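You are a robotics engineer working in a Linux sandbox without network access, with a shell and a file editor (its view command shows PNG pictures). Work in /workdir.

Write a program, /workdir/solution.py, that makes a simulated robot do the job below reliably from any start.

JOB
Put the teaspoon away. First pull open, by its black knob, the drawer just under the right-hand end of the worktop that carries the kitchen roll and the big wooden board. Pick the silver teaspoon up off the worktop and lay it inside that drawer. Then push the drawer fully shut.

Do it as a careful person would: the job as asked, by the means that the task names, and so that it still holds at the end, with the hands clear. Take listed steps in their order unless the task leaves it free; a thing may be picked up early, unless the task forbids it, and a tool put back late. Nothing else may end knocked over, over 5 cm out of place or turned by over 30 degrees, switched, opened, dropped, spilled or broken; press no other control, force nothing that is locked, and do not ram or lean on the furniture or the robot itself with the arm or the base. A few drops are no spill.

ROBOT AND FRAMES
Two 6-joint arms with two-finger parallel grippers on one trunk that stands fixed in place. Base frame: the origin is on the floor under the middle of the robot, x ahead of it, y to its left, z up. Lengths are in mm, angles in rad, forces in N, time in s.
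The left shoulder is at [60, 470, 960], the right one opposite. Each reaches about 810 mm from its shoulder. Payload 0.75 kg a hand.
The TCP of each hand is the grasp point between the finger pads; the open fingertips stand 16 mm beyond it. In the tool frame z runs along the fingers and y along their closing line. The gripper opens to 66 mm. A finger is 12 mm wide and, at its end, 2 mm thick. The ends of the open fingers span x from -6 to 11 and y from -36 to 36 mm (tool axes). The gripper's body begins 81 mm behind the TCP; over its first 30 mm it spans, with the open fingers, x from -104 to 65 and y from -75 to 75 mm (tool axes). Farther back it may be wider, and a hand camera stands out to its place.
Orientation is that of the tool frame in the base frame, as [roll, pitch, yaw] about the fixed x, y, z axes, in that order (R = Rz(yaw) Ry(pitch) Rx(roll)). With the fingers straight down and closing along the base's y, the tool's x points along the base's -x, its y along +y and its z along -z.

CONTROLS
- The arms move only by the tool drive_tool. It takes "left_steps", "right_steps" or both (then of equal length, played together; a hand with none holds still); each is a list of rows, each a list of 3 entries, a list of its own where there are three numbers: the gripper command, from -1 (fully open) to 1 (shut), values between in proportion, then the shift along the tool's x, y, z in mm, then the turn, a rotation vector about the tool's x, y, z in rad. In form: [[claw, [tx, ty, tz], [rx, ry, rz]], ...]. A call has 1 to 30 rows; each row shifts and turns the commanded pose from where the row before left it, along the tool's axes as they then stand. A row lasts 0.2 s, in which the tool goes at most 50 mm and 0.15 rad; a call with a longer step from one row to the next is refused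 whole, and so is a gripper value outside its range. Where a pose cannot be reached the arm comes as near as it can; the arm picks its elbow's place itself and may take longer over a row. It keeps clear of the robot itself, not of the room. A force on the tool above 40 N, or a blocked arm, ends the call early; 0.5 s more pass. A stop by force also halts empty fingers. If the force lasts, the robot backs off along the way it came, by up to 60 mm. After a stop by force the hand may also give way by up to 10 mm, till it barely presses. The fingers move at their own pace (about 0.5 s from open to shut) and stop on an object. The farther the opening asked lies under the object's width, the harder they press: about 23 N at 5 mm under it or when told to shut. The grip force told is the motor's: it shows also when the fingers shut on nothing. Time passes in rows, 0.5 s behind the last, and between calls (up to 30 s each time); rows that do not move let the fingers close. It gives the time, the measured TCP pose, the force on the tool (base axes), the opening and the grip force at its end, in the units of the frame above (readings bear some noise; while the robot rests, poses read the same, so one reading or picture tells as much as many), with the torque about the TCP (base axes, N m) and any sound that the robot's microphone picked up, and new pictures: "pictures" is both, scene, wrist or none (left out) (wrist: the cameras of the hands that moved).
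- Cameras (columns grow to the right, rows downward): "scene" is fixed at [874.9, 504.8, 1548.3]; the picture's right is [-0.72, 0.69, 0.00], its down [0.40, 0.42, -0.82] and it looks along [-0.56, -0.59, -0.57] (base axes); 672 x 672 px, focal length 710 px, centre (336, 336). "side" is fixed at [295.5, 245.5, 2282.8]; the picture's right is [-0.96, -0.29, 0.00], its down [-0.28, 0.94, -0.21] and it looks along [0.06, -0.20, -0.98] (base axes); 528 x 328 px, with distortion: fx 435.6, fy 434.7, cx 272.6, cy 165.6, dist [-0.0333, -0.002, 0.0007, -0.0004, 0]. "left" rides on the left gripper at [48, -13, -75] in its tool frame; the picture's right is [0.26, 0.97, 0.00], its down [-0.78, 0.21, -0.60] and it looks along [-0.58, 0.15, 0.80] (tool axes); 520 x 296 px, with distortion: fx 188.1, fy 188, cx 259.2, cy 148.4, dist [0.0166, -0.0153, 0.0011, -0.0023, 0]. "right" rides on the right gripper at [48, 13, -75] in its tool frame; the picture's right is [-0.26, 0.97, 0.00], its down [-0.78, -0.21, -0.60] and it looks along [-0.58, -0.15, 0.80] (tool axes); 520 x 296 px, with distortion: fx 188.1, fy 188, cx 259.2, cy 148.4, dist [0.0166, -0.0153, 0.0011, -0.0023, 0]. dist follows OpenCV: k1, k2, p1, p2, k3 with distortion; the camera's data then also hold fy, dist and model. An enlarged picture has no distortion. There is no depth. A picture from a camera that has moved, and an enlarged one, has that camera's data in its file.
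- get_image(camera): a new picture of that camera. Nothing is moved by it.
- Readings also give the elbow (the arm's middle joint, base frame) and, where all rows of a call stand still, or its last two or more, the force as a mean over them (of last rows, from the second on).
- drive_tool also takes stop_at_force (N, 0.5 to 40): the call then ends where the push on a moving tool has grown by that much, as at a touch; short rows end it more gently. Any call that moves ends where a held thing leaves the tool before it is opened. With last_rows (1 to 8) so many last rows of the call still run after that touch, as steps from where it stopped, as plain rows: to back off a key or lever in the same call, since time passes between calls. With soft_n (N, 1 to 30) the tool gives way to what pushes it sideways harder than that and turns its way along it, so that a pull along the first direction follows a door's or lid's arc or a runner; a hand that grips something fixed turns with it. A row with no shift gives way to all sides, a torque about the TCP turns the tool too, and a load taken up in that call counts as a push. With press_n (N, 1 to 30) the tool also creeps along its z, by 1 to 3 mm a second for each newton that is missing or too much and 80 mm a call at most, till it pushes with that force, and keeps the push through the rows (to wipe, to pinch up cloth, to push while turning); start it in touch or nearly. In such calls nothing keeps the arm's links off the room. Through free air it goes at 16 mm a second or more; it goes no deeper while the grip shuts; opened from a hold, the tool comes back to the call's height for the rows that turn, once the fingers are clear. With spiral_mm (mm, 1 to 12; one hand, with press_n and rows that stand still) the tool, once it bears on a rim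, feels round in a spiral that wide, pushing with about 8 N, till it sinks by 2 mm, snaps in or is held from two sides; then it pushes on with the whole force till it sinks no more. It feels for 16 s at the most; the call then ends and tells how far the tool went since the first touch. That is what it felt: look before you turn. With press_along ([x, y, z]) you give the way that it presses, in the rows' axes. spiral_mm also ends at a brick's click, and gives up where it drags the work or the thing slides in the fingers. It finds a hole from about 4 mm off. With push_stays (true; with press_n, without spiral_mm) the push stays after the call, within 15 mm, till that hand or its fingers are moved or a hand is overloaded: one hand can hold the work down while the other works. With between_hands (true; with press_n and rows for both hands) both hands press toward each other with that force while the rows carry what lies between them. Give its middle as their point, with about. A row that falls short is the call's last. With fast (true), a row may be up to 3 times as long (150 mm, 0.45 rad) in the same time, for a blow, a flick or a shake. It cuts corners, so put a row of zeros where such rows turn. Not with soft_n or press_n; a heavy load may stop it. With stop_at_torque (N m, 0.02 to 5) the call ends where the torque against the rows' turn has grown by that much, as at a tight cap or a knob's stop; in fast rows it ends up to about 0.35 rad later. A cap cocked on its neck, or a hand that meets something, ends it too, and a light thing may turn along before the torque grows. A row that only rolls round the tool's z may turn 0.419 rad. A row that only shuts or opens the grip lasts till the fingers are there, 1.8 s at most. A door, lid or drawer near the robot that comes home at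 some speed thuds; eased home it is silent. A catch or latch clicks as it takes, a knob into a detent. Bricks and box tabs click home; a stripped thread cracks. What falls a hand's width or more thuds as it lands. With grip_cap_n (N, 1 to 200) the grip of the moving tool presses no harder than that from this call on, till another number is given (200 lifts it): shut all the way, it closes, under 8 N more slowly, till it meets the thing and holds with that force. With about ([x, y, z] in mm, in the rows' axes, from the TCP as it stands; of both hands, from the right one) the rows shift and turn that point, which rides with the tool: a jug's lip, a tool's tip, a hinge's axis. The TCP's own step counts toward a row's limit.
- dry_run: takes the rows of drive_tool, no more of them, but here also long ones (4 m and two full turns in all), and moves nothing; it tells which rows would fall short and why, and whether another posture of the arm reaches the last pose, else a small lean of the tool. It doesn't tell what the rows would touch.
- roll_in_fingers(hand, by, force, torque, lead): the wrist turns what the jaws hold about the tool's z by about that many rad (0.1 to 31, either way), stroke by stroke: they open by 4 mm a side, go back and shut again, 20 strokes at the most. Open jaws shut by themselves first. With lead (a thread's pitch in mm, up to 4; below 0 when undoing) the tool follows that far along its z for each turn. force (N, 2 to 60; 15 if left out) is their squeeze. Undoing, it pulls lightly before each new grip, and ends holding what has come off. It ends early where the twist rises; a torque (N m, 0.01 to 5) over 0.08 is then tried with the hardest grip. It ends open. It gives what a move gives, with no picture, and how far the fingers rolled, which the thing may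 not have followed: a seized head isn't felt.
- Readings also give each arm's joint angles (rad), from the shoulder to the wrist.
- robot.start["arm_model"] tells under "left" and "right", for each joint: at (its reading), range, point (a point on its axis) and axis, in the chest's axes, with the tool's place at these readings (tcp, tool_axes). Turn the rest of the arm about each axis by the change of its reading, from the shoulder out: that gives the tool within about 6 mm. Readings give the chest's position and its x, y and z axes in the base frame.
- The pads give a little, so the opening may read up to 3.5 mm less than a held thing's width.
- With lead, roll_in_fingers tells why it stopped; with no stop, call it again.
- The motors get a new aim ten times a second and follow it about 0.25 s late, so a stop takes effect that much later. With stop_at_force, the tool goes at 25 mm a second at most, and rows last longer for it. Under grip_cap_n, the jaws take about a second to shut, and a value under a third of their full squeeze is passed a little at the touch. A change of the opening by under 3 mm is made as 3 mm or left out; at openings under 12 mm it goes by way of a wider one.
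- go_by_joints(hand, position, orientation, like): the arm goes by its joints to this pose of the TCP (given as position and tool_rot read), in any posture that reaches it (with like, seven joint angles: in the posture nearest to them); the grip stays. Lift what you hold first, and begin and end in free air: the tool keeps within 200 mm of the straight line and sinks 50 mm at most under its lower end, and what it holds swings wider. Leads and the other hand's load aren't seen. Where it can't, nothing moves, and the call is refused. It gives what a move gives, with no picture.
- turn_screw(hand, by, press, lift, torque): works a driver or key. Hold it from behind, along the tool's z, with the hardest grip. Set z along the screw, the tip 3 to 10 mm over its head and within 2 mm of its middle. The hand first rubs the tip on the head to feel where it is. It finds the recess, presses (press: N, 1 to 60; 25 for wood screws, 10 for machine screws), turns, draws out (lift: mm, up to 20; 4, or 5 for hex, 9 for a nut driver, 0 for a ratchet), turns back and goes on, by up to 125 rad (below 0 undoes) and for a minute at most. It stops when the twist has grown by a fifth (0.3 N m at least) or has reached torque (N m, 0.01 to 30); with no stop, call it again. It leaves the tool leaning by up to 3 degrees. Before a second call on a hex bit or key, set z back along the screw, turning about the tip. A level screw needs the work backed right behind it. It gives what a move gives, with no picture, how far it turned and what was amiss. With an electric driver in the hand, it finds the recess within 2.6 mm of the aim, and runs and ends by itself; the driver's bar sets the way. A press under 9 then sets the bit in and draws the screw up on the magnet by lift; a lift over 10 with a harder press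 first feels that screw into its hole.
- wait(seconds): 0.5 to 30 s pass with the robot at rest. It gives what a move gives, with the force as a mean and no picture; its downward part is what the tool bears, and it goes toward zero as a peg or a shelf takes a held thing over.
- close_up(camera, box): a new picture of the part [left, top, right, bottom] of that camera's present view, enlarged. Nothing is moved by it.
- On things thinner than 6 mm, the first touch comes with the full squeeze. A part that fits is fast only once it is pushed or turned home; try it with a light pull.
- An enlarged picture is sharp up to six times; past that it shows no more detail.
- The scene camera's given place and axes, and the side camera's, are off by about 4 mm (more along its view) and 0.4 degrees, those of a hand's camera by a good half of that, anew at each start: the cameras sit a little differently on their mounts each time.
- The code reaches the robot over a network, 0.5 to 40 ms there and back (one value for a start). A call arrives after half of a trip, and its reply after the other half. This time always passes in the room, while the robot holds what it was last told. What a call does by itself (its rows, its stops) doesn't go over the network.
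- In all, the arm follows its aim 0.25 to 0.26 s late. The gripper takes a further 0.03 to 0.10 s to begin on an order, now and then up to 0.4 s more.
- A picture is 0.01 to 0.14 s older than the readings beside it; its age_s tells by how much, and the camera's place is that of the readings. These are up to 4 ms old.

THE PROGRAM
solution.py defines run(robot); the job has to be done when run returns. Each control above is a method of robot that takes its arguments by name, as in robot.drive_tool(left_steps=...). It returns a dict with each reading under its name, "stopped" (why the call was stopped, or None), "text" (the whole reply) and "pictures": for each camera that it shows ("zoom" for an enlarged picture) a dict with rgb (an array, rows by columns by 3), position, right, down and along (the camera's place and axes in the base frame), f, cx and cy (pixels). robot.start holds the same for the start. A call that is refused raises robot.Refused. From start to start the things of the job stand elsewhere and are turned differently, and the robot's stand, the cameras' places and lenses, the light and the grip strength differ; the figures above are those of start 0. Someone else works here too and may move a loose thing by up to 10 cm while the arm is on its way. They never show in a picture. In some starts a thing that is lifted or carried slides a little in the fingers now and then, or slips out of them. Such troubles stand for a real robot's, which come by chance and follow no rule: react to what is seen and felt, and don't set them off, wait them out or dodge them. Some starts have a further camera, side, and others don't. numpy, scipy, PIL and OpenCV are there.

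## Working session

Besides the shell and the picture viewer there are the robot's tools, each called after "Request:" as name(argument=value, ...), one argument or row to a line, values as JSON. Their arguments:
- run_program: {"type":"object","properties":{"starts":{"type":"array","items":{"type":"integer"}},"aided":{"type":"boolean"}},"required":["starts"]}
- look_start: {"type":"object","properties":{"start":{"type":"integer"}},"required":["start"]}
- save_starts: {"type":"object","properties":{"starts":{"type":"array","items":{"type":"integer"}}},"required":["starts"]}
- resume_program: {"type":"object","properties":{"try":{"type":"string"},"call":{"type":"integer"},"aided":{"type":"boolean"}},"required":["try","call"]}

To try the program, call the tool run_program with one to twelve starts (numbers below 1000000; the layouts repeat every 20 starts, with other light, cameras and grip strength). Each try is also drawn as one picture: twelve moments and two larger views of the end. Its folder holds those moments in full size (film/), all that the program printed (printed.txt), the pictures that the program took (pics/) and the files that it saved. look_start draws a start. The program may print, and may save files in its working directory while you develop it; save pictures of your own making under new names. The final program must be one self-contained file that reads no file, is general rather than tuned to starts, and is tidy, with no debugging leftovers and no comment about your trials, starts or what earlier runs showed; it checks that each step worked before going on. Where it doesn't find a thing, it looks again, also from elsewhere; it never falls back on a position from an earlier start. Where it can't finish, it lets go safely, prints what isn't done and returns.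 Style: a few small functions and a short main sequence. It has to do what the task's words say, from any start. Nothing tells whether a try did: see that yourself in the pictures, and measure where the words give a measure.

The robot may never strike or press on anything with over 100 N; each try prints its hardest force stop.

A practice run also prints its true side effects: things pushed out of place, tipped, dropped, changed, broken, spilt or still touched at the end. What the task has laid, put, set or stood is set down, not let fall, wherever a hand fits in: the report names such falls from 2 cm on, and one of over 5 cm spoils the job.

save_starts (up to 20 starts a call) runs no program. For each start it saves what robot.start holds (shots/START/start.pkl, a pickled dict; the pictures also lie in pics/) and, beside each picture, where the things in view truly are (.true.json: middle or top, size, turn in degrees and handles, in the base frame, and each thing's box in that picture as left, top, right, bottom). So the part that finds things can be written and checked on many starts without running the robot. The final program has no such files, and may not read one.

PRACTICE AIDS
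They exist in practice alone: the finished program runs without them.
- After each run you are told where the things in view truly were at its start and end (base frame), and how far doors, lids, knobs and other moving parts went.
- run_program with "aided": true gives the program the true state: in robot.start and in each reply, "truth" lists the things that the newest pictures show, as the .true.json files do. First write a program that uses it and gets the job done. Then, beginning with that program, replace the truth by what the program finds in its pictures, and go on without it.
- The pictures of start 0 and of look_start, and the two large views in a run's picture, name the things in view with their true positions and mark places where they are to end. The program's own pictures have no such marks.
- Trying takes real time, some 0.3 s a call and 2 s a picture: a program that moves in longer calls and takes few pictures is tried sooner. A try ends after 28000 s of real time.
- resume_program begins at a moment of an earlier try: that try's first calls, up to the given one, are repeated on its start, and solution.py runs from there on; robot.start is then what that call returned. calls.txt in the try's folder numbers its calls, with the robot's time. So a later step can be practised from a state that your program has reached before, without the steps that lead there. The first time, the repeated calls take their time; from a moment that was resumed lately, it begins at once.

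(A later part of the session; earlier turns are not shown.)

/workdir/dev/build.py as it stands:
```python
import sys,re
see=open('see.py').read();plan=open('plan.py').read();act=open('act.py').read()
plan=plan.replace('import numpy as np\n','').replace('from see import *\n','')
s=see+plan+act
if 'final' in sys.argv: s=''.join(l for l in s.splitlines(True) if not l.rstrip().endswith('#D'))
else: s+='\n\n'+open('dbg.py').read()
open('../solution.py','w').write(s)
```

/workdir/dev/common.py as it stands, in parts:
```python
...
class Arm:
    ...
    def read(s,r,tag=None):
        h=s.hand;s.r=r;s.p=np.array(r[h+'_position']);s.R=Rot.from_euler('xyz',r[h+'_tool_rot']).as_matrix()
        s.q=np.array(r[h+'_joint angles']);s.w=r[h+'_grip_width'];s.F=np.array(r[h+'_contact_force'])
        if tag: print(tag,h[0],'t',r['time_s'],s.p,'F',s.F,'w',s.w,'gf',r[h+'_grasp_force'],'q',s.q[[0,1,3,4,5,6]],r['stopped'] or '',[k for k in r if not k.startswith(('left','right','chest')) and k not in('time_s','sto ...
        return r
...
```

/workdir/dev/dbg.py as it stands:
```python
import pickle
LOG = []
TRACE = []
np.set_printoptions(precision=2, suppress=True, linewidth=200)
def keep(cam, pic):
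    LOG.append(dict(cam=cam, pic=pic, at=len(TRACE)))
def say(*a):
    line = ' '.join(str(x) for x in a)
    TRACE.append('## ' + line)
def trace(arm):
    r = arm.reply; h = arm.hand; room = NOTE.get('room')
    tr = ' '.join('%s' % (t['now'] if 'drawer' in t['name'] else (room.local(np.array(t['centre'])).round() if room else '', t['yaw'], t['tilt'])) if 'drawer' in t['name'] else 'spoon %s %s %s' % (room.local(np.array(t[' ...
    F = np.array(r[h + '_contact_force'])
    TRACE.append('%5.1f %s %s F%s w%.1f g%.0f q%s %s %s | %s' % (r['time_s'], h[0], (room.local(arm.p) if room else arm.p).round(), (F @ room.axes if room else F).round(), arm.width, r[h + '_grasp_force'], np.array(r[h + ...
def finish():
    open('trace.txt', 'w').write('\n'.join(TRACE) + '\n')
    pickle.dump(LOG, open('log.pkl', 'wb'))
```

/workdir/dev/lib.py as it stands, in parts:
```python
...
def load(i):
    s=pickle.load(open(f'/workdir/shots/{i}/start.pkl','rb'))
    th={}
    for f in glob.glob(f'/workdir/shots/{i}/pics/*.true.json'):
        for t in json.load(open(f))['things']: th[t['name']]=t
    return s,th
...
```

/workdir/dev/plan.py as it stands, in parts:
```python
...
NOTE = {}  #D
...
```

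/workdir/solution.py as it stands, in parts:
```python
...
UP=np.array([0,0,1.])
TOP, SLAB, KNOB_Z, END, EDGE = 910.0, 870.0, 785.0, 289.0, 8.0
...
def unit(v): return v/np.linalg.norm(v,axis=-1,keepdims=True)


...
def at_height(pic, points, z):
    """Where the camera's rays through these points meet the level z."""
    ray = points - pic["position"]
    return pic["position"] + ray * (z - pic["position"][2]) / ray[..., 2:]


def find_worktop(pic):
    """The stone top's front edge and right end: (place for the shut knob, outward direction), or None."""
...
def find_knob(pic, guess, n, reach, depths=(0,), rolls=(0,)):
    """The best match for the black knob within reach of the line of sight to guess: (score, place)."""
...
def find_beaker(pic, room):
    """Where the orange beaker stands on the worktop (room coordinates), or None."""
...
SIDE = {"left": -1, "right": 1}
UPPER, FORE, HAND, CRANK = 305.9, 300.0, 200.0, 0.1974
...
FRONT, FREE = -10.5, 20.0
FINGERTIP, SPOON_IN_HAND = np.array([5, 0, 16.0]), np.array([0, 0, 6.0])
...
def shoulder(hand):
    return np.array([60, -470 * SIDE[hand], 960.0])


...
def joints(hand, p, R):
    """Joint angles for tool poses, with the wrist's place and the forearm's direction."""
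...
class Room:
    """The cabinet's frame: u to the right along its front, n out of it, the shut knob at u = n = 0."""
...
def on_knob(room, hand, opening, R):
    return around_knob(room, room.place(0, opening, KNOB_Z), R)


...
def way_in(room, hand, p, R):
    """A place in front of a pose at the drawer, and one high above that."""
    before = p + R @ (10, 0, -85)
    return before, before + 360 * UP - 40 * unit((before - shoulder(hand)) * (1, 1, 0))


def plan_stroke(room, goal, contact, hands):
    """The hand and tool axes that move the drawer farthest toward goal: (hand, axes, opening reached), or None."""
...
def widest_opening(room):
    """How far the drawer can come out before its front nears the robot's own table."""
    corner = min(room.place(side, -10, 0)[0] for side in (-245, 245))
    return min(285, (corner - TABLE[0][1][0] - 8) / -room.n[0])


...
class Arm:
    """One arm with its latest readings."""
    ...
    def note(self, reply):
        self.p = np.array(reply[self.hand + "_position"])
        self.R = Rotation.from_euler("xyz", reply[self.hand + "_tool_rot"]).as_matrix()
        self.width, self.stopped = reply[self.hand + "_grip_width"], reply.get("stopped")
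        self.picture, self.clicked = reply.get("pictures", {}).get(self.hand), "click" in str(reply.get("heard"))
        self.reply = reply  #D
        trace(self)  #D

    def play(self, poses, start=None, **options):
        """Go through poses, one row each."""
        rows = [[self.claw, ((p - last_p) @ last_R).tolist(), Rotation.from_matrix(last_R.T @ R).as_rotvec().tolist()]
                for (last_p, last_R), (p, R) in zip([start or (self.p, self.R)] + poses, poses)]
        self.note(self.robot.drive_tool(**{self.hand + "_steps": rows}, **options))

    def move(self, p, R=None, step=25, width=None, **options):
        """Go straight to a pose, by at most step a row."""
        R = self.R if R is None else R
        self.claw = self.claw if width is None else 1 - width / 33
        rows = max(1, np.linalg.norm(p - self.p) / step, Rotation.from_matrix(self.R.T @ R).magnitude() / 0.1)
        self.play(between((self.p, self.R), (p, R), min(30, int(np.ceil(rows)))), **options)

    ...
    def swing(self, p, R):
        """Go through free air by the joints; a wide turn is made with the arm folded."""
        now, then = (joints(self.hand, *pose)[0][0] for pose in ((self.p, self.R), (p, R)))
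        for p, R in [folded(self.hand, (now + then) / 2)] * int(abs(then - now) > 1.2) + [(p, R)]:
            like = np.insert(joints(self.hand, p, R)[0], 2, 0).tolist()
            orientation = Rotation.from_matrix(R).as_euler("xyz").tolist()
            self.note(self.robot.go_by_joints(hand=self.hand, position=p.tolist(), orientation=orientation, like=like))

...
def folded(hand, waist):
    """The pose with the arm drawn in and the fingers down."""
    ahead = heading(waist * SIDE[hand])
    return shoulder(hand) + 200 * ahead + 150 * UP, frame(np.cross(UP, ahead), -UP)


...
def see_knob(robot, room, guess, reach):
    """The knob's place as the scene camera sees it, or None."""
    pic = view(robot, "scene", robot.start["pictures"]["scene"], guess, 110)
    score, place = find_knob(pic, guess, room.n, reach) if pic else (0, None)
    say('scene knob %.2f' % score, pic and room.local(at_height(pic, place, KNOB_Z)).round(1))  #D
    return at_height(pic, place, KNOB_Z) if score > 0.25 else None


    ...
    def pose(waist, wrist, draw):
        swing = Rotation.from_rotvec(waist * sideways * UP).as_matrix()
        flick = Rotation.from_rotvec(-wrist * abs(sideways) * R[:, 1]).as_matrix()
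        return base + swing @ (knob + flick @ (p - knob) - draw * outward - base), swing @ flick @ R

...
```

```bash
cd /workdir/dev && sed -n 22,31p ../runs/036_start40/trace.txt | cut -c1-330; echo; sed -n 107,116p ../runs/036_start40/trace.txt | cut -c1-330; for r in 006 007 009 010 013 014 015 016 017 018 019; do echo "== $r"; grep -v '^truly' ../runs/${r}_start40/printed.txt | tail -7 | cut -c1-170; done
```

```text
## hand knob 0.42 [ -5.8   9.4 787.7] tool [ 9.1 -8.5 19.8]
 27.1 r [  4.  15. 782.] F[-11.   6. -10.] w53.8 g0 q[ 0.85  1.07  1.26 -1.77  0.9   0.35]   | -0.0 spoon [ 40. -39. 917.] 12.0 0
 28.5 r [  0.  14. 790.] F[-11.   0.   0.] w26.9 g33 q[ 0.84  1.06  1.26 -1.78  0.9   0.34]   | 0.0 spoon [ 40. -39. 917.] 12.0 0
## held 26.9 tool [-1.4 -0.8  7.7]
 30.1 r [ -0.  15. 791.] F[ 17. -22.   4.] w27.3 g33 q[ 0.89  1.18  1.03 -1.61  1.1   0.18]   | 1.5 spoon [ 40. -39. 917.] 12.0 0
## lean -0.20 1.3
 31.1 r [  1.  14. 790.] F[ 4. -7.  0.] w27.3 g33 q[ 0.83  1.03  1.32 -1.86  0.85  0.41] click STOP stopped in row 2 (right hand): the force on the tool passed its limit at 54 N (the readings are from after the | 0.0 spoon [ 40. -39. 917.] 12.0 0
## tug 12 0.4
 32.0 r [  2.  17. 791.] F[14. -1.  5.] w54.2 g0 q[ 0.84  1.03  1.31 -1.85  0.87  0.41]   | 0.0 spoon [ 40. -39. 917.] 12.0 0
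 33.2 r [ -3.  48. 795.] F[19. -3.  9.] w54.2 g0 q[ 0.92  1.07  1.21 -1.69  0.95  0.3 ]   | 0.0 spoon [ 40. -39. 917.] 12.0 0

109.4 r [ -2.  14. 789.] F[-16.   2.  -1.] w26.5 g33 q[ 0.84  1.07  1.24 -1.77  0.9   0.34]   | 0.0 spoon [ 40. -39. 917.] 12.0 0
## held 26.5 tool [ 0.7 -0.3  3.9]
111.0 r [ -2.  15. 790.] F[ 17. -22.   4.] w26.5 g33 q[ 0.89  1.19  1.01 -1.6   1.1   0.17]   | 1.4 spoon [ 40. -39. 917.] 12.0 0
## lean -0.20 1.2
112.0 r [ -1.  24. 788.] F[ 7. -5.  1.] w26.5 g32 q[ 0.85  1.04  1.3  -1.84  0.86  0.41]  STOP stopped in row 2 (right hand): the force on the tool passed its limit at 49 N (the readings are from after the | 9.4 spoon [ 40. -39. 917.] 12.0 0
## tug 12 10.0
112.8 r [ -1.  17. 789.] F[-15. -30.  -0.] w26.5 g32 q[ 0.85  1.07  1.24 -1.77  0.92  0.34] click  | 2.2 spoon [ 40. -39. 917.] 12.0 0
## follow 2.5
113.7 r [ -4.  67. 789.] F[ 9. -2.  4.] w53.4 g0 q[ 0.94  1.07  1.23 -1.74  0.94  0.34]   | 0.0 spoon [ 40. -39. 917.] 12.0 0
114.6 r [ -3.  52. 793.] F[17. -2.  8.] w53.4 g0 q[ 0.92  1.07  1.21 -1.69  0.95  0.3 ]   | 0.0 spoon [ 40. -39. 917.] 12.0 0
== 006
-0.0@-0 0.0@6 0.4@12 0.9@19 1.5@23 2.1@29 2.2@28 2.1@30 2.1@33 2.1@34 0.9@1! 0.9@11 0.9@16 1.2@22 gf 29.1 w 23.0
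== 007
grip t 15.0 d -0.0 [-10.  13.   3.] [10. 12.  8.] 26.9 33.4 [ 0.85  1.08  1.2  -1.68  0.91]   {}
soft t 17.1 d 0.5 [-9. 13.  4.] [-18. -12.   0.] 26.9 33.6 [ 0.85  1.09  1.18 -1.68  0.93]   {}
soft t 19.3 d 1.8 [-8. 15.  6.] [-13. -29.  -2.] 27.3 33.2 [ 0.87  1.12  1.1  -1.58  1.  ]   {}
soft t 21.0 d 0.7 [-8. 14.  6.] [-9. -1.  0.] 27.7 32.5 [ 0.87  1.13  1.07 -1.55  1.02] stopped in row 6 (right hand): the force on the tool passed its limit at 47 N (the
soft t 23.1 d 1.9 [-7. 16.  7.] [ -7. -27.  -2.] 27.7 32.5 [ 0.88  1.15  1.04 -1.53  1.05]   {}
press t 26.6 d 2.2 [-7. 16.  7.] [-12. -35.  -4.] 27.7 33.3 [ 0.89  1.16  1.02 -1.51  1.07]   {}
press t 30.1 d 0.8 [-7. 14.  7.] [-1. -3. -0.] 27.7 33.3 [ 0.88  1.16  1.02 -1.51  1.07] stopped in row 15 (right hand): the force on the tool passed its limit at 49 N (t
== 009
4 d 0.6 [-7. 13.  6.] F [  5. -13.   8.] M [-0.3  0.2  0.4] waist -8.4 wrist -1.8 27.7 [ 75. -12.  22. -20. -17.  18.] 
5 d 1.0 [-7. 14.  6.] F [  3. -16.   7.] M [-0.   0.2  0.6] waist -10.0 wrist -1.7 27.7 [ 91. -12.  22. -20. -19.  16.] 
6 d 1.2 [-7. 14.  6.] F [ -3. -19.   5.] M [0.  0.1 0.5] waist -10.9 wrist -1.1 27.7 [107. -12.  22. -20. -19.  16.] 
7 d 1.3 [-7. 14.  5.] F [  3. -23.   5.] M [ 0.3 -0.3  0.5] waist -14.4 wrist -2.5 27.7 [123. -12.  22. -21. -19.  18.] 
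8 d 1.4 [-7. 14.  5.] F [ 10. -27.   7.] M [ 0.4 -0.3  0.4] waist -17.6 wrist -4.0 27.7 [139. -12.  24. -25. -19.  20.] 
9 d 1.4 [-7. 14.  5.] F [  4. -29.   8.] M [-0.3  0.3  0.4] waist -18.6 wrist -3.5 27.7 [153. -14.  24. -23. -20.  14.] 
10 d 0.7 [-7. 14.  6.] F [  7. -32.   8.] M [ 0.2 -0.1 -0.6] waist -21.7 wrist -5.2 27.7 [171. -12.  24. -23. -20.  14.]  the arm was blocked (hand on something outside);
== 010
grip t 15.0 d -0.0 [-7. 13.  6.] [-1. 12.  6.] 27.3 33.4 [ 0.87  1.11  1.15 -1.66  0.99]   {}
flick t 17.1 d 0.6 [-7. 14.  6.] [12. -7.  2.] 27.7 32.9 [ 0.86  1.09  1.16 -1.63  0.97] stopped in row 8 (right hand): the force on the tool passed its limit at 47 N (th
fast t 19.0 d 0.3 [-6. 14.  7.] [15. -7.  3.] 28.1 32.9 [ 0.87  1.11  1.11 -1.58  1.  ] stopped in row 8 (right hand): the force on the tool passed its limit at 49 N (the
== 013
back t 19.0 d -0.0 [-6. 14.  5.] F [33.  8. 18.] 27.7 [ 0.85  1.07  1.27 -1.82  0.92] 
windup t 20.5 d 1.4 [-6. 16.  7.] F [  5. -23.   7.] 27.3 [ 0.9   1.22  0.99 -1.64  1.16] 
pivot 2 t 21.6 d 1.7 [-4. 17.  4.] F [-17. -15.  -0.] 27.7 [ 0.82  1.01  1.39 -1.99  0.83] 
back t 23.4 d -0.0 [-6. 14.  5.] F [-9.  3. -4.] 27.3 [ 0.85  1.07  1.27 -1.83  0.93] row 5 (right hand): the force on the tool passed its limit 
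windup t 24.9 d 1.4 [-6. 16.  8.] F [ 14. -25.   4.] 27.3 [ 0.9   1.23  0.95 -1.61  1.18] 
pivot 1 t 25.6 d 2.1 [-4. 17.  4.] F [-22. -20.  -9.] 27.7 [ 0.83  1.02  1.36 -1.96  0.85] 
back t 27.2 d 0.4 [-5. 15.  6.] F [28. -0. 10.] 27.7 [ 0.85  1.07  1.26 -1.8   0.93] 
== 014
                  ~~~~~~~~~~~~~~~~~~~~^^^^^^^^^^^^^^^^^^^^^^^^^^^^^^^^^^^^^^^^^^^^^^^^^^^^^^^^^^^^^^^^^^^^^^^^^^^^^^^^^^^^^^^^^^^^^^^^^^^^^^^^^^^^^^^^
           ~~~~~~~~~~~~^^
Refused: it found no way there; nothing moved
== 015
radial 3 t 17.3 d 1.0 [-5. 18.  4.] F [-23. -15.   0.] 26.5 [ 0.9   1.23  0.93 -1.53  1.17] 
back t 18.4 d -0.0 [-5. 17.  4.] F [28.  5. 11.] 26.1 [ 0.9   1.23  0.92 -1.51  1.17] 
preload t 19.5 d 0.9 [-5. 17.  4.] F [ 15. -17.   7.] 26.1 [ 0.9   1.23  0.92 -1.51  1.17] 
radial 6 t 20.2 d 1.3 [-4. 19.  3.] F [-30. -14.  -0.] 25.4 [ 0.9   1.23  0.94 -1.53  1.17] 
back t 21.4 d 0.1 [-5. 18.  3.] F [24.  2. 11.] 25.4 [ 0.9   1.23  0.93 -1.51  1.17] 
preload t 22.5 d 1.2 [-4. 19.  3.] F [-15. -16.   0.] 25.4 [ 0.9   1.23  0.93 -1.52  1.17] 
radial 9 t 23.4 d -0.0 [-1. 30. -3.] F [24.  3.  4.] 0.0 [ 0.92  1.22  0.96 -1.52  1.17] row 1 (right hand): the force on the tool passed its limit at 40 N (t
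== 016
             ~~~~~~~~~~~~~~~~^^^^^^^^^^^^^^^^^^^^^^^
           ~~~~~~~~~~~~^^
Refused: row 1 steps farther than a row can; nothing moved
== 017
(-0.1, 0.14, 0.13, 8, 1) d 0.7 [-3. 15.  6.] F [ 8. -5.  4.] 27.7 33.0 [0.84 1.04 1.33]   at 42 N (t
 windup d 0.8 [-9. 14.  6.] F [  7. -18.   9.] 26.9 32.1 [0.89 1.22 0.99] 
(-0.25, 0.14, 0.15, 8, 2) d 0.1 [-8. 14.  5.] F [11. -5.  4.] 26.9 32.9 [0.87 1.12 1.18]   at 45 N (t
 windup d 0.8 [-8. 15.  5.] F [ 15. -16.  11.] 26.9 32.9 [0.88 1.17 1.08] 
(-0.1, 0.14, 0.13, 12, 1) d 0.0 [-7. 14.  5.] F [ 6. -6.  3.] 26.9 33.2 [0.85 1.07 1.28]   at 52 N (t
 windup d 1.3 [-5. 16.  7.] F [ 15. -20.   7.] 27.7 33.3 [0.89 1.16 1.1 ] 
(-0.1, 0.14, 0.13, 18, 1) d 0.0 [-2. 14.  8.] F [15. -7.  3.] 27.3 32.9 [0.86 1.09 1.25]   at 51 N (t
== 018
[(0.12, 0.12, 14)] d 0.1 [-2. 15.  7.] F [15. -3.  5.] 27.3 32.7 [0.85 1.07 1.28]   at 48 N (t
 windup d 1.2 [-3. 15.  9.] F [ 18. -21.   6.] 27.3 32.6 [0.9  1.23 0.96] 
[(0.12, 0.12, 24)] d 0.2 [ 2. 14. 10.] F [-17. -11.  -0.] 26.9 33.4 [0.88 1.13 1.19]   at 50 N (t
 windup d 0.9 [-11.  14.   5.] F [ 11. -18.   7.] 26.1 32.2 [0.89 1.22 0.99] 
[(0.1, -0.08, 0), (0.12, 0.14, 32)] d 0.7 [-9. 16.  4.] F [ 6. -7.  2.] 26.5 32.8 [0.86 1.1  1.23]   at 50 N (t
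 windup d 1.0 [-7. 15.  7.] F [ 12. -18.   9.] 26.9 32.7 [0.89 1.22 0.99] 
[(0.12, 0.12, 36)] d 1.1 [-3. 16.  8.] F [10. -8.  3.] 27.3 33.0 [0.87 1.11 1.21]   at 50 N (t
== 019
 windup d 0.9 [-9. 15.  4.] F [ -7. -16.   4.] 26.1 32.4 [0.85 1.08 1.26] 
wait d 1.5 [-9.1 15.9  3.5] F [ -8. -15.   3.] 26.1 [0.85 1.08 1.26]
wait d 1.6 [-9.3 16.1  3.6] F [ -9. -15.   3.] 26.1 [0.85 1.08 1.26]
radial 2 d 1.6 [-9. 16.  4.] F [-27. -15.  -3.] 26.1 33.1 [0.85 1.08 1.27] 
wait d 2.0 [-9.1 16.5  3.8] F [-23. -17.  -3.] 26.1 [0.85 1.08 1.27]
wait d 2.1 [-9.  16.8  3.6] F [-20. -17.  -2.] 26.1 [0.85 1.08 1.27]
radial 4 d 0.8 [-9. 16.  4.] F [-3. -3. -2.] 26.1 33.3 [0.85 1.08 1.27]   at 40 N (t
```

```bash
cd /workdir && ls shots | tr '\n' ' '; grep -c click runs/036_start40/trace.txt; grep -B1 "^## tug" runs/036_start40/trace.txt | grep -v '^--' | paste - - | awk '{c=($0~/click/)?"click":"-"; print c,$(NF-1),$NF}' | tr '\n' '|'; echo; python3 - <<'E'
import json,glob
for s in (4,24):
    for f in glob.glob('shots/%d/pics/*scene*.true.json'%s)+glob.glob('shots/%d/*scene*.true.json'%s):
        d=json.load(open(f))
        for t in (d if isinstance(d,list) else d.get('things',d)):
            print(s,{k:v for k,v in t.items() if k!='box'})
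E
```

```text
0 1 10 11 12 13 14 15 16 17 18 19 2 20 21 22 23 24 25 26 27 28 29 3 30 31 32 33 34 35 36 37 38 39 4 5 6 7 8 9 6
click 12 0.4|- 18 0.9|- 24 0.6|- 24 1.1|- 12 10.0|- 18 1.1|- 24 1.3|- 24 0.7|- 12 1.8|- 18 0.7|- 24 1.0|- 24 8.5|- 12 0.6|- 18 0.8|- 24 1.1|click 24 0.4|- 12 0.6|- 18 1.4|- 24 0.5|- 24 1.2|click 12 2.0|- 18 0.8|- 24 1.1|click 24 0.5|
4 {'name': 'cutlery drawer', 'centre': [769.0, 35.0, 763.0], 'handles': [[553.0, 35.0, 785.0]], 'moves': 'slides', 'axis': [-1.0, 0.0, 0.0], 'now': 0.0, 'shut_open': [0.0, 410.0]}
4 {'name': 'teaspoon', 'centre': [806.0, 102.0, 917.0], 'size': [140.0, 29.0, 14.0], 'yaw': -113.0, 'tilt': 0, 'foot_top_z': [910.0, 924.0], 'handles': [[813.0, 120.0, 917.0]]}
24 {'name': 'cutlery drawer', 'centre': [769.0, 35.0, 763.0], 'handles': [[553.0, 35.0, 785.0]], 'moves': 'slides', 'axis': [-1.0, 0.0, 0.0], 'now': 0.0, 'shut_open': [0.0, 410.0]}
24 {'name': 'teaspoon', 'centre': [806.0, 102.0, 917.0], 'size': [140.0, 29.0, 14.0], 'yaw': -113.0, 'tilt': 0, 'foot_top_z': [910.0, 924.0], 'handles': [[813.0, 120.0, 917.0]]}
```

```bash
cd /workdir/dev && python3 build.py && cat >> ../solution.py <<'E'

def run(robot):
    arms = {hand: Arm(robot, hand) for hand in SIDE}
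    arm = arms['right']
    import glob
    L = pickle.load(open('/workdir/runs/036_start31/log.pkl', 'rb')) if glob.glob('/workdir/runs/036_start31/log.pkl') else None
    print('log', L is not None)
    pic = robot.get_image(camera='scene')["pictures"]['scene']
    found = find_worktop(pic)
    robot.start['pictures'] = {'scene': pic}
    knob = see_knob(robot, Room(*found), found[0], 14)
    room = Room(knob, found[1])
    hand, R, reach = plan_stroke(room, widest_opening(room), on_knob, SIDE)
    before, above = way_in(room, hand, on_knob(room, hand, 0, R), R)
    home = arm.p, arm.R
    for d, uselike in [((0,0,0),1), ((0,0,0),1), ((0,0,0),0), ((3,0,0),1), ((0,3,0),1), ((0,0,3),1), ((-10,0,0),1), ((0,0,-20),1)]:
        p = above + d
        q = joints(hand, p, R)[0]
        try:
            kw = dict(like=np.insert(q, 2, 0).tolist()) if uselike else {}
            r = robot.go_by_joints(hand=hand, position=p.tolist(), orientation=Rotation.from_matrix(R).as_euler("xyz").tolist(), **kw)
            arm.note(r); print(d, uselike, 'ok', q, np.array(r['right_joint angles']))
            arm.swing(*folded('right', 0.09))
        except robot.Refused as e:
            print(d, uselike, 'refused', q, e)
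E
```

```text
(no output)
```

Request:
resume_program(
  try="036_start31",
  call=9,
)

```text
start 31: the program ran to its end; ended at 49 s after 18 calls; force stops 0; side effects: none; picture: runs/037_start31/film.png
truly, at the start (base frame, mm): cutlery drawer middle [745.0, -272.0, 763.0], slid to 0.0 (shut 0.0, open 410.0); teaspoon middle [576.0, -240.0, 917.0], turned -165.0 degrees; toddler beaker middle [619.0, -371.0, 953.0], turned -135.0 degrees
truly, at the end (base frame, mm): cutlery drawer middle [745.0, -272.0, 763.0], slid to 0.0 (shut 0.0, open 410.0); teaspoon middle [576.0, -240.0, 917.0], turned -165.0 degrees; toddler beaker middle [619.0, -371.0, 953.0], turned -135.0 degrees
truly, parts that move: cutlery drawer slides from 0 (shut) to 410 (open) mm: 0 at the start, 0 to 0 on the way, 0 at the end
log True
(0, 0, 0) 1 ok [ 0.99  0.17  1.42 -1.23  1.12 -0.5 ] [ 0.98  0.18  0.    1.43 -1.22  1.12 -0.5 ]
(0, 0, 0) 1 ok [ 0.99  0.17  1.42 -1.23  1.12 -0.5 ] [ 0.98  0.18  0.    1.43 -1.22  1.12 -0.5 ]
(0, 0, 0) 0 ok [ 0.99  0.17  1.42 -1.23  1.12 -0.5 ] [ 0.98  0.17  0.    1.43 -1.22  1.12 -0.5 ]
(3, 0, 0) 1 ok [ 0.98  0.18  1.41 -1.23  1.11 -0.51] [ 0.98  0.19  0.    1.41 -1.22  1.12 -0.5 ]
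(0, 3, 0) 1 ok [ 0.99  0.18  1.41 -1.23  1.12 -0.5 ] [ 0.99  0.18  0.    1.42 -1.22  1.13 -0.5 ]
(0, 0, 3) 1 ok [ 0.99  0.17  1.41 -1.22  1.12 -0.51] [ 0.98  0.18  0.    1.42 -1.21  1.13 -0.51]
(-10, 0, 0) 1 ok [ 1.01  0.15  1.44 -1.24  1.13 -0.49] [ 1.    0.16  0.    1.46 -1.22  1.14 -0.49]
(0, 0, -20) 1 ok [ 0.99  0.17  1.48 -1.26  1.1  -0.43] [ 0.98  0.18  0.    1.49 -1.25  1.1  -0.43]
```

```bash
cd /workdir/dev && python3 - <<'E'
import sys,pickle
sys.path.insert(0,'.')
from plan import *
L=pickle.load(open('/workdir/runs/036_start31/log.pkl','rb'))
found=find_worktop(L[0]['pic'])
pic=L[1]['pic']
s,place=find_knob(pic,found[0],found[1],14)
room=Room(at_height(pic,place,KNOB_Z),found[1]); room.beaker=find_beaker(L[0]['pic'],room)
hand,R,reach=plan_stroke(room,widest_opening(room),on_knob,SIDE)
before,above=way_in(room,hand,on_knob(room,hand,0,R),R)
print(NOTE, above, joints(hand,above,R)[0])
open('/tmp/pose.txt','w').write('above=np.array(%r);R=np.array(%r)'%(above.tolist(),R.tolist()))
E
python3 build.py && cat >> ../solution.py <<E

def run(robot):
    arms = {hand: Arm(robot, hand) for hand in SIDE}
    arm = arms['right']; hand = 'right'
    $(cat /tmp/pose.txt)
    for d, uselike in [((0,0,0),1), ((0,0,0),1), ((0,0,0),0), ((0.5,0,0),1), ((0,0,5),1)]:
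        p = above + d
        q = joints(hand, p, R)[0]
        try:
            kw = dict(like=np.insert(q, 2, 0).tolist()) if uselike else {}
            r = robot.go_by_joints(hand=hand, position=p.tolist(), orientation=Rotation.from_matrix(R).as_euler("xyz").tolist(), **kw)
            arm.note(r); print(d, uselike, 'ok', q, np.array(r['right_joint angles']))
            arm.swing(*folded('right', 0.09))
        except robot.Refused as e:
            print(d, uselike, 'refused', q, e)
E
```

```text
{'stroke': 'right 0->190 slack 20 [-39.  18.]'} [ 475.4569322  -149.25696289 1177.90610346] [ 0.98620014  0.1718679   1.41749729 -1.22951181  1.11781815 -0.50141106]
```

Request:
resume_program(
  try="036_start31",
  call=9,
)

```text
start 31: the program ran to its end; ended at 34 s after 10 calls; force stops 0; side effects: none; picture: runs/038_start31/film.png
truly, at the start (base frame, mm): cutlery drawer middle [745.0, -272.0, 763.0], slid to 0.0 (shut 0.0, open 410.0); teaspoon middle [576.0, -240.0, 917.0], turned -165.0 degrees; toddler beaker middle [619.0, -371.0, 953.0], turned -135.0 degrees
truly, at the end (base frame, mm): cutlery drawer middle [745.0, -272.0, 763.0], slid to 0.0 (shut 0.0, open 410.0); teaspoon middle [576.0, -240.0, 917.0], turned -165.0 degrees; toddler beaker middle [619.0, -371.0, 953.0], turned -135.0 degrees
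truly, parts that move: cutlery drawer slides from 0 (shut) to 410 (open) mm: 0 at the start, 0 to 0 on the way, 0 at the end
(0, 0, 0) 1 ok [ 0.99  0.17  1.42 -1.23  1.12 -0.5 ] [ 0.98  0.18  0.    1.43 -1.22  1.12 -0.5 ]
(0, 0, 0) 1 ok [ 0.99  0.17  1.42 -1.23  1.12 -0.5 ] [ 0.98  0.18  0.    1.43 -1.22  1.12 -0.49]
(0, 0, 0) 0 ok [ 0.99  0.17  1.42 -1.23  1.12 -0.5 ] [ 0.98  0.18  0.    1.43 -1.22  1.13 -0.5 ]
(0.5, 0, 0) 1 ok [ 0.99  0.17  1.42 -1.23  1.12 -0.5 ] [ 0.98  0.18  0.    1.43 -1.21  1.12 -0.5 ]
(0, 0, 5) 1 ok [ 0.99  0.17  1.4  -1.22  1.12 -0.52] [ 0.98  0.18  0.    1.41 -1.21  1.13 -0.52]
```

```bash
cd /workdir/dev && grep -E " 2[78]\.[0-9] s" ../runs/036_start40/calls.txt; cat > x4.py <<'E'

def run(robot):
    arm = Arm(robot, 'right'); arm.claw = 1.0
    n = np.array([-0.7071, 0.7071, 0]); u = np.cross(UP, n); axes = np.c_[u, n, UP]
    base, p, R = shoulder(arm.hand), arm.p, arm.R
    knob = p + R @ FINGERTIP - FRONT * n
    outward = unit((p - base) * (1, 1, 0))
    def pose(waist, wrist, draw):
        swing = Rotation.from_rotvec(waist * UP).as_matrix()
        flick = Rotation.from_rotvec(-wrist * R[:, 1]).as_matrix()
        return base + swing @ (knob + flick @ (p - knob) - draw * outward - base), swing @ flick @ R
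    def rep(tag):
        r = arm.reply
        d = [t['now'] for t in r.get('truth') or [] if t['name'] == 'cutlery drawer']
        print(tag, 'd', d, ((arm.p - p) @ axes).round(), 'F', (np.array(r['right_contact_force']) @ axes).round(), 'M', np.round(r['right_wrist_torque'], 1), arm.width, np.array(r['right_joint angles'])[[0, 1, 3, 4, 5]], r.get('heard', ''), (r.get('stopped') or '')[25:90])
    last = pose(0, 0, 0)
    def go(*states, **kw):
        nonlocal last
        poses = [pose(*s) for s in states]
        arm.play(poses, start=last, **kw); last = poses[-1]
        rep(str(np.round(states[-1], 2)))
    PLAN
E
python3 build.py && sed 's/PLAN/go(*[(0.085*min(1,i\/3), -0.2*i\/5, 0) for i in range(1,6)])\n    for s in [(0.12,-0.2,0),(0.15,-0.2,0),(0.18,-0.2,0),(0.2,-0.2,0),(0.2,-0.15,0),(0.2,-0.1,0),(0.2,-0.05,0),(0.2,0,0),(0.2,0.05,0),(0.2,0.1,0),(0.2,0.15,0),(0.2,0.2,0)]:\n        if not arm.stopped: go(s)/' x4.py >> ../solution.py
```

```text
16 27.1 s drive_tool
17 28.5 s drive_tool
```

Request:
resume_program(
  try="036_start40",
  call=17,
  aided=true,
)

```text
start 40: the program ran to its end; ended at 32 s after 3 calls; force stops 0; side effects: far1 drawer is still touched; picture: runs/039_start40/film.png
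truly, at the start (base frame, mm): cutlery drawer middle [745.0, -272.0, 763.0], slid to 0.0 (shut 0.0, open 410.0); teaspoon middle [598.0, -169.0, 917.0], turned 12.0 degrees; magnetic planner middle [-40.0, -988.0, 1070.0], turned 135.0 degrees
truly, at the end (base frame, mm): cutlery drawer middle [745.0, -271.0, 763.0], slid to 0.7 (shut 0.0, open 410.0); teaspoon middle [598.0, -169.0, 917.0], turned 12.0 degrees; toddler beaker middle [525.0, -355.0, 953.0], turned -135.0 degrees; cereal cupboard door middle [612.0, -138.0, 410.0], turned to 0.0 degrees (shut 0.0, open 100.0)
truly, parts that move: cutlery drawer slides from 0 (shut) to 410 (open) mm: 0 at the start, 0 to 1.5 on the way, 0.7 at the end; cereal cupboard door turns from 0 (shut) to 100 (open) degrees: 0 at the start, 0 to 0 on the way, 0 at the end
[ 0.08 -0.2   0.  ] d [1.5] [-0.  1.  1.] F [ 18. -23.   4.] M [-0.  -0.   0.6] 27.3 [ 0.89  1.19  1.02 -1.6   1.11]  
[ 0.12 -0.2   0.  ] d [1.5] [-0.  1.  1.] F [ 14. -30.   4.] M [0.  0.5 0.4] 26.9 [ 0.89  1.19  1.01 -1.6   1.11]  
[ 0.15 -0.2   0.  ] d [0.7] [-0.  0.  1.] F [ 0. -1.  1.] M [-0.1 -0.2 -0.4] 26.9 [ 0.89  1.19  1.01 -1.6   1.11]  and): the arm was blocked (hand on something outside); the comman
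```

```bash
cd /workdir/dev && python3 build.py && sed 's/PLAN/go(*[(0.115*min(1,i\/3), -0.2*i\/5, 0) for i in range(1,6)])\n    for s in [(0.115,w,0) for w in np.arange(-0.16,0.3,0.04)]:\n        if not arm.stopped: go(s)/' x4.py >> ../solution.py
```

```text
(no output)
```

Request:
resume_program(
  try="036_start40",
  call=17,
  aided=true,
)

```text
start 40: the program ran to its end; ended at 33 s after 5 calls; force stops 1, the hardest at 40 N; side effects: far1 drawer is still touched; picture: runs/040_start40/film.png
truly, at the start (base frame, mm): cutlery drawer middle [745.0, -272.0, 763.0], slid to 0.0 (shut 0.0, open 410.0); teaspoon middle [598.0, -169.0, 917.0], turned 12.0 degrees; magnetic planner middle [-40.0, -988.0, 1070.0], turned 135.0 degrees
truly, at the end (base frame, mm): cutlery drawer middle [745.0, -271.0, 763.0], slid to 0.8 (shut 0.0, open 410.0); teaspoon middle [598.0, -169.0, 917.0], turned 12.0 degrees; toddler beaker middle [525.0, -355.0, 953.0], turned -135.0 degrees; cereal cupboard door middle [612.0, -138.0, 410.0], turned to 0.0 degrees (shut 0.0, open 100.0)
truly, parts that move: cutlery drawer slides from 0 (shut) to 410 (open) mm: 0 at the start, 0 to 2 on the way, 0.8 at the end; cereal cupboard door turns from 0 (shut) to 100 (open) degrees: 0 at the start, 0 to 0 on the way, 0 at the end
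[ 0.12 -0.2   0.  ] d [1.6] [-0.  1.  1.] F [ 16. -29.   4.] M [-0.   0.1  0.6] 27.3 [ 0.89  1.19  1.02 -1.61  1.1 ]  
[ 0.12 -0.16  0.  ] d [1.9] [-0.  2.  1.] F [-29. -23.  -4.] M [-0.2 -0.3 -0.5] 26.9 [ 0.89  1.18  1.05 -1.64  1.09]  
[ 0.12 -0.12  0.  ] d [1.9] [-0.  2.  0.] F [-30. -23.  -4.] M [-0.2 -0.2 -0.5] 26.9 [ 0.88  1.15  1.1  -1.66  1.05]  
[ 0.12 -0.08  0.  ] d [2.0] [-0.  2.  0.] F [-29. -24.  -5.] M [-0.2 -0.5 -0.4] 26.9 [ 0.87  1.12  1.15 -1.7   1.  ]  
[ 0.12 -0.04  0.  ] d [0.8] [-0.  1.  0.] F [15. -6.  4.] M [ 0.1 -0.3  0.7] 26.9 [ 0.86  1.1   1.18 -1.72  0.97]  and): the force on the tool passed its limit at 40 N (the reading
```

```bash
cd /workdir/dev && cat > plan5.txt <<'E'
    def attempt(lean, states, follow, **kw):
        nonlocal last
        if arm.width < 20: return
        arm.move(p, R, step=10); last = (arm.p, arm.R)
        poses = [pose(lean*min(1,i/3), -0.2*i/5, 0) for i in range(1,6)]
        arm.play(poses); last = poses[-1]
        poses = [pose(*s) for s in states]
        poses += [(poses[-1][0] + k * n, poses[-1][1]) for k in follow]
        try:
            t = arm.reply['time_s']
            arm.play(poses, start=last, **kw); rep('%s %s %.1fs' % (states[-1], kw, arm.reply['time_s'] - t))
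            if kw.get('stop_at_force') == 40: print(arm.reply['text'][:500])
        except robot.Refused as e: print('refused', e)
        return (arm.p - p) @ n > 15
    (attempt(0.1, [(0.1,0,0),(0.1,0.2,15)], [45,90], fast=True, last_rows=2)
     or attempt(0.1, [(0.1,0,0),(0.1,0.2,15)], [45,90], fast=True, last_rows=2, stop_at_force=40)
     or attempt(0.1, [(0.1,0,0),(0.1,0.2,15)], [45,90], fast=True, last_rows=2, stop_at_force=10)
     or attempt(0.1, [(0.1,-0.06,3),(0.1,0.08,8),(0.1,0.2,15)], [45,90], last_rows=2, stop_at_force=20)
     or attempt(0.1, [(0.1,0,0),(0.1,0.2,15)], [45,90], fast=True, last_rows=2, stop_at_torque=0.5))
E
python3 build.py && sed -e '/    PLAN/{r plan5.txt' -e 'd}' x4.py >> ../solution.py
```

```text
(no output)
```

Request:
resume_program(
  try="036_start40",
  call=17,
  aided=true,
)

```text
start 40: the program crashed; ended at 39 s after 11 calls; force stops 3, the hardest at 47 N; side effects: far1 drawer is still touched; picture: runs/041_start40/film.png
truly, at the start (base frame, mm): cutlery drawer middle [745.0, -272.0, 763.0], slid to 0.0 (shut 0.0, open 410.0); teaspoon middle [598.0, -169.0, 917.0], turned 12.0 degrees; magnetic planner middle [-40.0, -988.0, 1070.0], turned 135.0 degrees
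truly, at the end (base frame, mm): cutlery drawer middle [745.0, -271.0, 763.0], slid to 0.3 (shut 0.0, open 410.0); teaspoon middle [598.0, -169.0, 917.0], turned 12.0 degrees; toddler beaker middle [525.0, -355.0, 953.0], turned -135.0 degrees; cereal cupboard door middle [612.0, -138.0, 410.0], turned to 0.0 degrees (shut 0.0, open 100.0)
truly, parts that move: cutlery drawer slides from 0 (shut) to 410 (open) mm: 0 at the start, 0 to 2 on the way, 0.3 at the end; cereal cupboard door turns from 0 (shut) to 100 (open) degrees: 0 at the start, 0 to 0 on the way, 0 at the end
refused last_rows goes with stop_at_force, without assist, and is less than the rows
(0.1, 0.2, 15) {'fast': True, 'last_rows': 2, 'stop_at_force': 40} 1.3s d [0.3] [ 2. -0. -2.] F [ 5. -4.  2.] M [0.  0.1 0.6] 26.9 [ 0.77  0.95  1.45 -2.09  0.66]  and): the force on the tool passed its limit at 44 N (the reading
time_s: 34.1
left_position: [200.0, 613.9, 1106.1]
left_tool_rot: [3.14, -0.016, -2.342]
left_contact_force: [1.1, 1.5, 1.6]
left_wrist_torque: [0.01, -0.01, -0.02]
left_grip_width: 65.9
left_grasp_force: 0.2
left_joint angles: [-0.799, -0.499, 0.0, 1.888, -0.002, 1.768, 0.0]
left_elbow: [-4.1, 405.1, 1251.8]
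right_position: [587.1, -105.4, 788.4]
right_tool_rot: [-1.978, -0.302, -1.286]
right_contact_force: [-1.1, -6.4, 2.2]
right_wrist_torque: [0.04, 0.12, 0.6]
right_grip_width: 26.9
right_gra
(0.1, 0.2, 15) {'fast': True, 'last_rows': 2, 'stop_at_force': 10} 1.8s d [1.9] [0. 1. 2.] F [ -8. -38.  -5.] M [-0.1 -0.2  1.1] 26.9 [ 0.9   1.24  0.9  -1.54  1.19]  
Traceback (most recent call last):
  File "solution.py", line 908, in run
    or attempt(0.1, [(0.1,-0.06,3),(0.1,0.08,8),(0.1,0.2,15)], [45,90], last_rows=2, stop_at_force=20)
       ~~~~~~~^^^^^^^^^^^^^^^^^^^^^^^^^^^^^^^^^^^^^^^^^^^^^^^^^^^^^^^^^^^^^^^^^^^^^^^^^^^^^^^^^^^^^^^^
  File "solution.py", line 896, in attempt
    arm.play(poses); last = poses[-1]
    ~~~~~~~~^^^^^^^
  File "solution.py", line 482, in play
    self.note(self.robot.drive_tool(**{self.hand + "_steps": rows}, **options))
              ~~~~~~~~~~~~~~~~~~~~~^^^^^^^^^^^^^^^^^^^^^^^^^^^^^^^^^^^^^^^^^^^
Refused: row 1 steps farther than a row can; nothing moved
```

```bash
cd /workdir/dev && cat > plan5.txt <<'E'
    go(*[(0.085*min(1,i/3), -0.2*i/5, 0) for i in range(1,6)])
    def step(v, rot=0):
        arm.note(robot.drive_tool(right_steps=[[1, (np.array(v) @ axes.T @ arm.R).tolist(), [0, rot, 0]]])); rep('step %s %s' % (np.round(v, 1), rot))
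    for k in range(9):
        if arm.stopped: break
        F = np.array(arm.reply['right_contact_force']) @ axes
        dn = np.clip((37 + F[1]) / 0.45 * 0.7, 0, 15)
        tang = np.cross(UP, outward) @ axes
        step(tang * dn - (outward @ axes) * np.clip(F[0] / 14, -1, 1) * (1 if (outward @ axes)[0] > 0 else -1) * -1)
        if k > 4 and not arm.stopped:
            arm.note(robot.wait(seconds=5)); rep('wait')
E
python3 build.py && sed -e '/    PLAN/{r plan5.txt' -e 'd}' x4.py >> ../solution.py
```

```text
(no output)
```

Request:
resume_program(
  try="036_start40",
  call=17,
  aided=true,
)

```text
start 40: the program ran to its end; ended at 34 s after 6 calls; force stops 0; side effects: far1 drawer is still touched; picture: runs/042_start40/film.png
truly, at the start (base frame, mm): cutlery drawer middle [745.0, -272.0, 763.0], slid to 0.0 (shut 0.0, open 410.0); teaspoon middle [598.0, -169.0, 917.0], turned 12.0 degrees; magnetic planner middle [-40.0, -988.0, 1070.0], turned 135.0 degrees
truly, at the end (base frame, mm): cutlery drawer middle [745.0, -271.0, 763.0], slid to 0.7 (shut 0.0, open 410.0); teaspoon middle [598.0, -169.0, 917.0], turned 12.0 degrees; toddler beaker middle [525.0, -355.0, 953.0], turned -135.0 degrees; cereal cupboard door middle [612.0, -138.0, 410.0], turned to 0.0 degrees (shut 0.0, open 100.0)
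truly, parts that move: cutlery drawer slides from 0 (shut) to 410 (open) mm: 0 at the start, 0 to 1.6 on the way, 0.7 at the end; cereal cupboard door turns from 0 (shut) to 100 (open) degrees: 0 at the start, 0 to 0 on the way, 0 at the end
[ 0.08 -0.2   0.  ] d [1.5] [-0.  1.  1.] F [ 18. -23.   4.] M [-0.  -0.   0.6] 27.3 [ 0.89  1.19  1.02 -1.6   1.11]  
step [-1.7 14.9  0. ] 0 d [1.5] [-0.  1.  1.] F [ 16. -29.   3.] M [-0.1 -0.3  0.8] 26.9 [ 0.89  1.2   0.99 -1.58  1.13]  
step [-1.3 12.7  0. ] 0 d [1.5] [-0.  1.  1.] F [ 11. -35.   2.] M [-0.1 -0.3  0.9] 26.9 [ 0.89  1.21  0.96 -1.57  1.14]  
step [0.1 4.  0. ] 0 d [1.6] [-0.  1.  1.] F [  9. -36.   1.] M [-0.1 -0.3  0.9] 26.9 [ 0.89  1.22  0.96 -1.57  1.15]  
step [0.4 1.3 0. ] 0 d [1.6] [0. 1. 1.] F [-11. -35.   1.] M [0.  0.2 0.5] 26.9 [ 0.89  1.22  0.96 -1.57  1.15]  
step [-1.2  2.3  0. ] 0 d [0.7] [-0.  0.  2.] F [ 2. -1.  0.] M [-0.1 -0.4 -0.5] 26.9 [ 0.89  1.22  0.96 -1.56  1.15]  and): the arm was blocked (hand on something outside); the comman
```

```bash
cd /workdir/dev && cat > plan5.txt <<'E'
    def pose2(waist, wrist, e):
        p1, R1 = pose(waist, wrist, 0)
        w = p1 - HAND * R1[:, 2]; turn = Rotation.from_rotvec(-e * R1[:, 1]).as_matrix()
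        return w + turn @ (p1 - w), turn @ R1
    def go2(*s):
        nonlocal last
        if arm.stopped or (arm.p - p) @ n > 15: return
        q = pose2(*s); arm.play([q], start=last); last = q; rep(str(np.round(s, 2)))
    go(*[(0.1*min(1,i/3), -0.2*i/5, 0) for i in range(1,6)])
    for e in (0.05, 0.1, 0.15): go2(0.1, -0.2, e)
    for w in (-0.17, -0.14, -0.1): go2(0.1, w, 0.15)
    for e in (0.2, 0.25): go2(0.1, -0.1, e)
    for w in (-0.06, 0): go2(0.1, w, 0.25)
    for w in (0.05, 0.1): go2(0.115, w, 0.25)
E
python3 build.py && sed -e '/    PLAN/{r plan5.txt' -e 'd}' x4.py >> ../solution.py
```

```text
(no output)
```

Request:
resume_program(
  try="036_start40",
  call=17,
  aided=true,
)

```text
start 40: the program ran to its end; ended at 31 s after 3 calls; force stops 1, the hardest at 40 N; side effects: far1 drawer is still touched; picture: runs/043_start40/film.png
truly, at the start (base frame, mm): cutlery drawer middle [745.0, -272.0, 763.0], slid to 0.0 (shut 0.0, open 410.0); teaspoon middle [598.0, -169.0, 917.0], turned 12.0 degrees; magnetic planner middle [-40.0, -988.0, 1070.0], turned 135.0 degrees
truly, at the end (base frame, mm): cutlery drawer middle [745.0, -271.0, 763.0], slid to 0.4 (shut 0.0, open 410.0); teaspoon middle [598.0, -169.0, 917.0], turned 12.0 degrees; toddler beaker middle [525.0, -355.0, 953.0], turned -135.0 degrees; cereal cupboard door middle [612.0, -138.0, 410.0], turned to 0.0 degrees (shut 0.0, open 100.0)
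truly, parts that move: cutlery drawer slides from 0 (shut) to 410 (open) mm: 0 at the start, 0 to 1.7 on the way, 0.4 at the end; cereal cupboard door turns from 0 (shut) to 100 (open) degrees: 0 at the start, 0 to 0 on the way, 0 at the end
[ 0.1 -0.2  0. ] d [1.7] [-0.  1.  1.] F [ 16. -26.   4.] M [-0.   0.   0.6] 27.3 [ 0.89  1.18  1.03 -1.61  1.1 ]  
[ 0.1  -0.2   0.05] d [1.7] [-1.  1.  1.] F [ 26. -20.   8.] M [-0.6 -0.6 -0.3] 26.9 [ 0.89  1.19  1.02 -1.61  1.1 ]  
[ 0.1 -0.2  0.1] d [0.4] [-1.  0.  1.] F [ 2. -1.  2.] M [0.2 0.1 0. ] 26.9 [ 0.89  1.19  1.02 -1.6   1.1 ]  and): the force on the tool passed its limit at 40 N (the reading
```

```bash
cd /workdir/dev && python3 - <<'E'
s=open('plan5.txt').read().split("    for e in (0.05")[0]
s+="    for st in [(0.1,-0.18,0.03),(0.1,-0.15,0.06),(0.115,-0.12,0.09),(0.13,-0.09,0.12),(0.145,-0.06,0.14),(0.16,-0.03,0.16),(0.17,0,0.18),(0.18,0.03,0.2),(0.18,0.08,0.22)]: go2(*st)\n"
open('plan5.txt','w').write(s)
E
python3 build.py && sed -e '/    PLAN/{r plan5.txt' -e 'd}' x4.py >> ../solution.py
```

```text
(no output)
```

Request:
resume_program(
  try="036_start40",
  call=17,
  aided=true,
)

```text
start 40: the program ran to its end; ended at 34 s after 6 calls; force stops 0; side effects: far1 drawer is still touched; picture: runs/044_start40/film.png
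truly, at the start (base frame, mm): cutlery drawer middle [745.0, -272.0, 763.0], slid to 0.0 (shut 0.0, open 410.0); teaspoon middle [598.0, -169.0, 917.0], turned 12.0 degrees; magnetic planner middle [-40.0, -988.0, 1070.0], turned 135.0 degrees
truly, at the end (base frame, mm): cutlery drawer middle [745.0, -271.0, 763.0], slid to 0.8 (shut 0.0, open 410.0); teaspoon middle [598.0, -169.0, 917.0], turned 12.0 degrees; toddler beaker middle [525.0, -355.0, 953.0], turned -135.0 degrees; cereal cupboard door middle [612.0, -138.0, 410.0], turned to 0.0 degrees (shut 0.0, open 100.0)
truly, parts that move: cutlery drawer slides from 0 (shut) to 410 (open) mm: 0 at the start, 0 to 1.7 on the way, 0.8 at the end; cereal cupboard door turns from 0 (shut) to 100 (open) degrees: 0 at the start, 0 to 0 on the way, 0 at the end
[ 0.1 -0.2  0. ] d [1.7] [-0.  1.  1.] F [ 16. -26.   4.] M [-0.   0.   0.6] 27.3 [ 0.89  1.18  1.03 -1.61  1.1 ]  
[ 0.1  -0.18  0.03] d [1.7] [-1.  1.  0.] F [-13. -17.  -0.] M [-0.3 -0.2 -0.7] 26.9 [ 0.89  1.18  1.03 -1.62  1.1 ]  
[ 0.1  -0.15  0.06] d [1.7] [-1.  1. -0.] F [  1. -14.   2.] M [-0.4 -0.5 -0.7] 26.9 [ 0.88  1.16  1.07 -1.64  1.06]  
[ 0.12 -0.12  0.09] d [1.6] [-2.  1. -1.] F [  8. -17.   5.] M [-0.6 -0.7 -0.8] 27.3 [ 0.87  1.13  1.12 -1.66  1.  ]  
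[ 0.13 -0.09  0.12] d [1.7] [-7.  4. -4.] F [ -1. -25.   1.] M [-0.  -0.2 -0.8] 26.1 [ 0.86  1.11  1.17 -1.71  0.93]  
[ 0.14 -0.06  0.14] d [0.8] [-9.  5. -4.] F [10. -5.  1.] M [ 0.1 -0.3  0.3] 25.7 [ 0.85  1.09  1.19 -1.73  0.89]  and): the arm was blocked (hand on something outside); the comman
```

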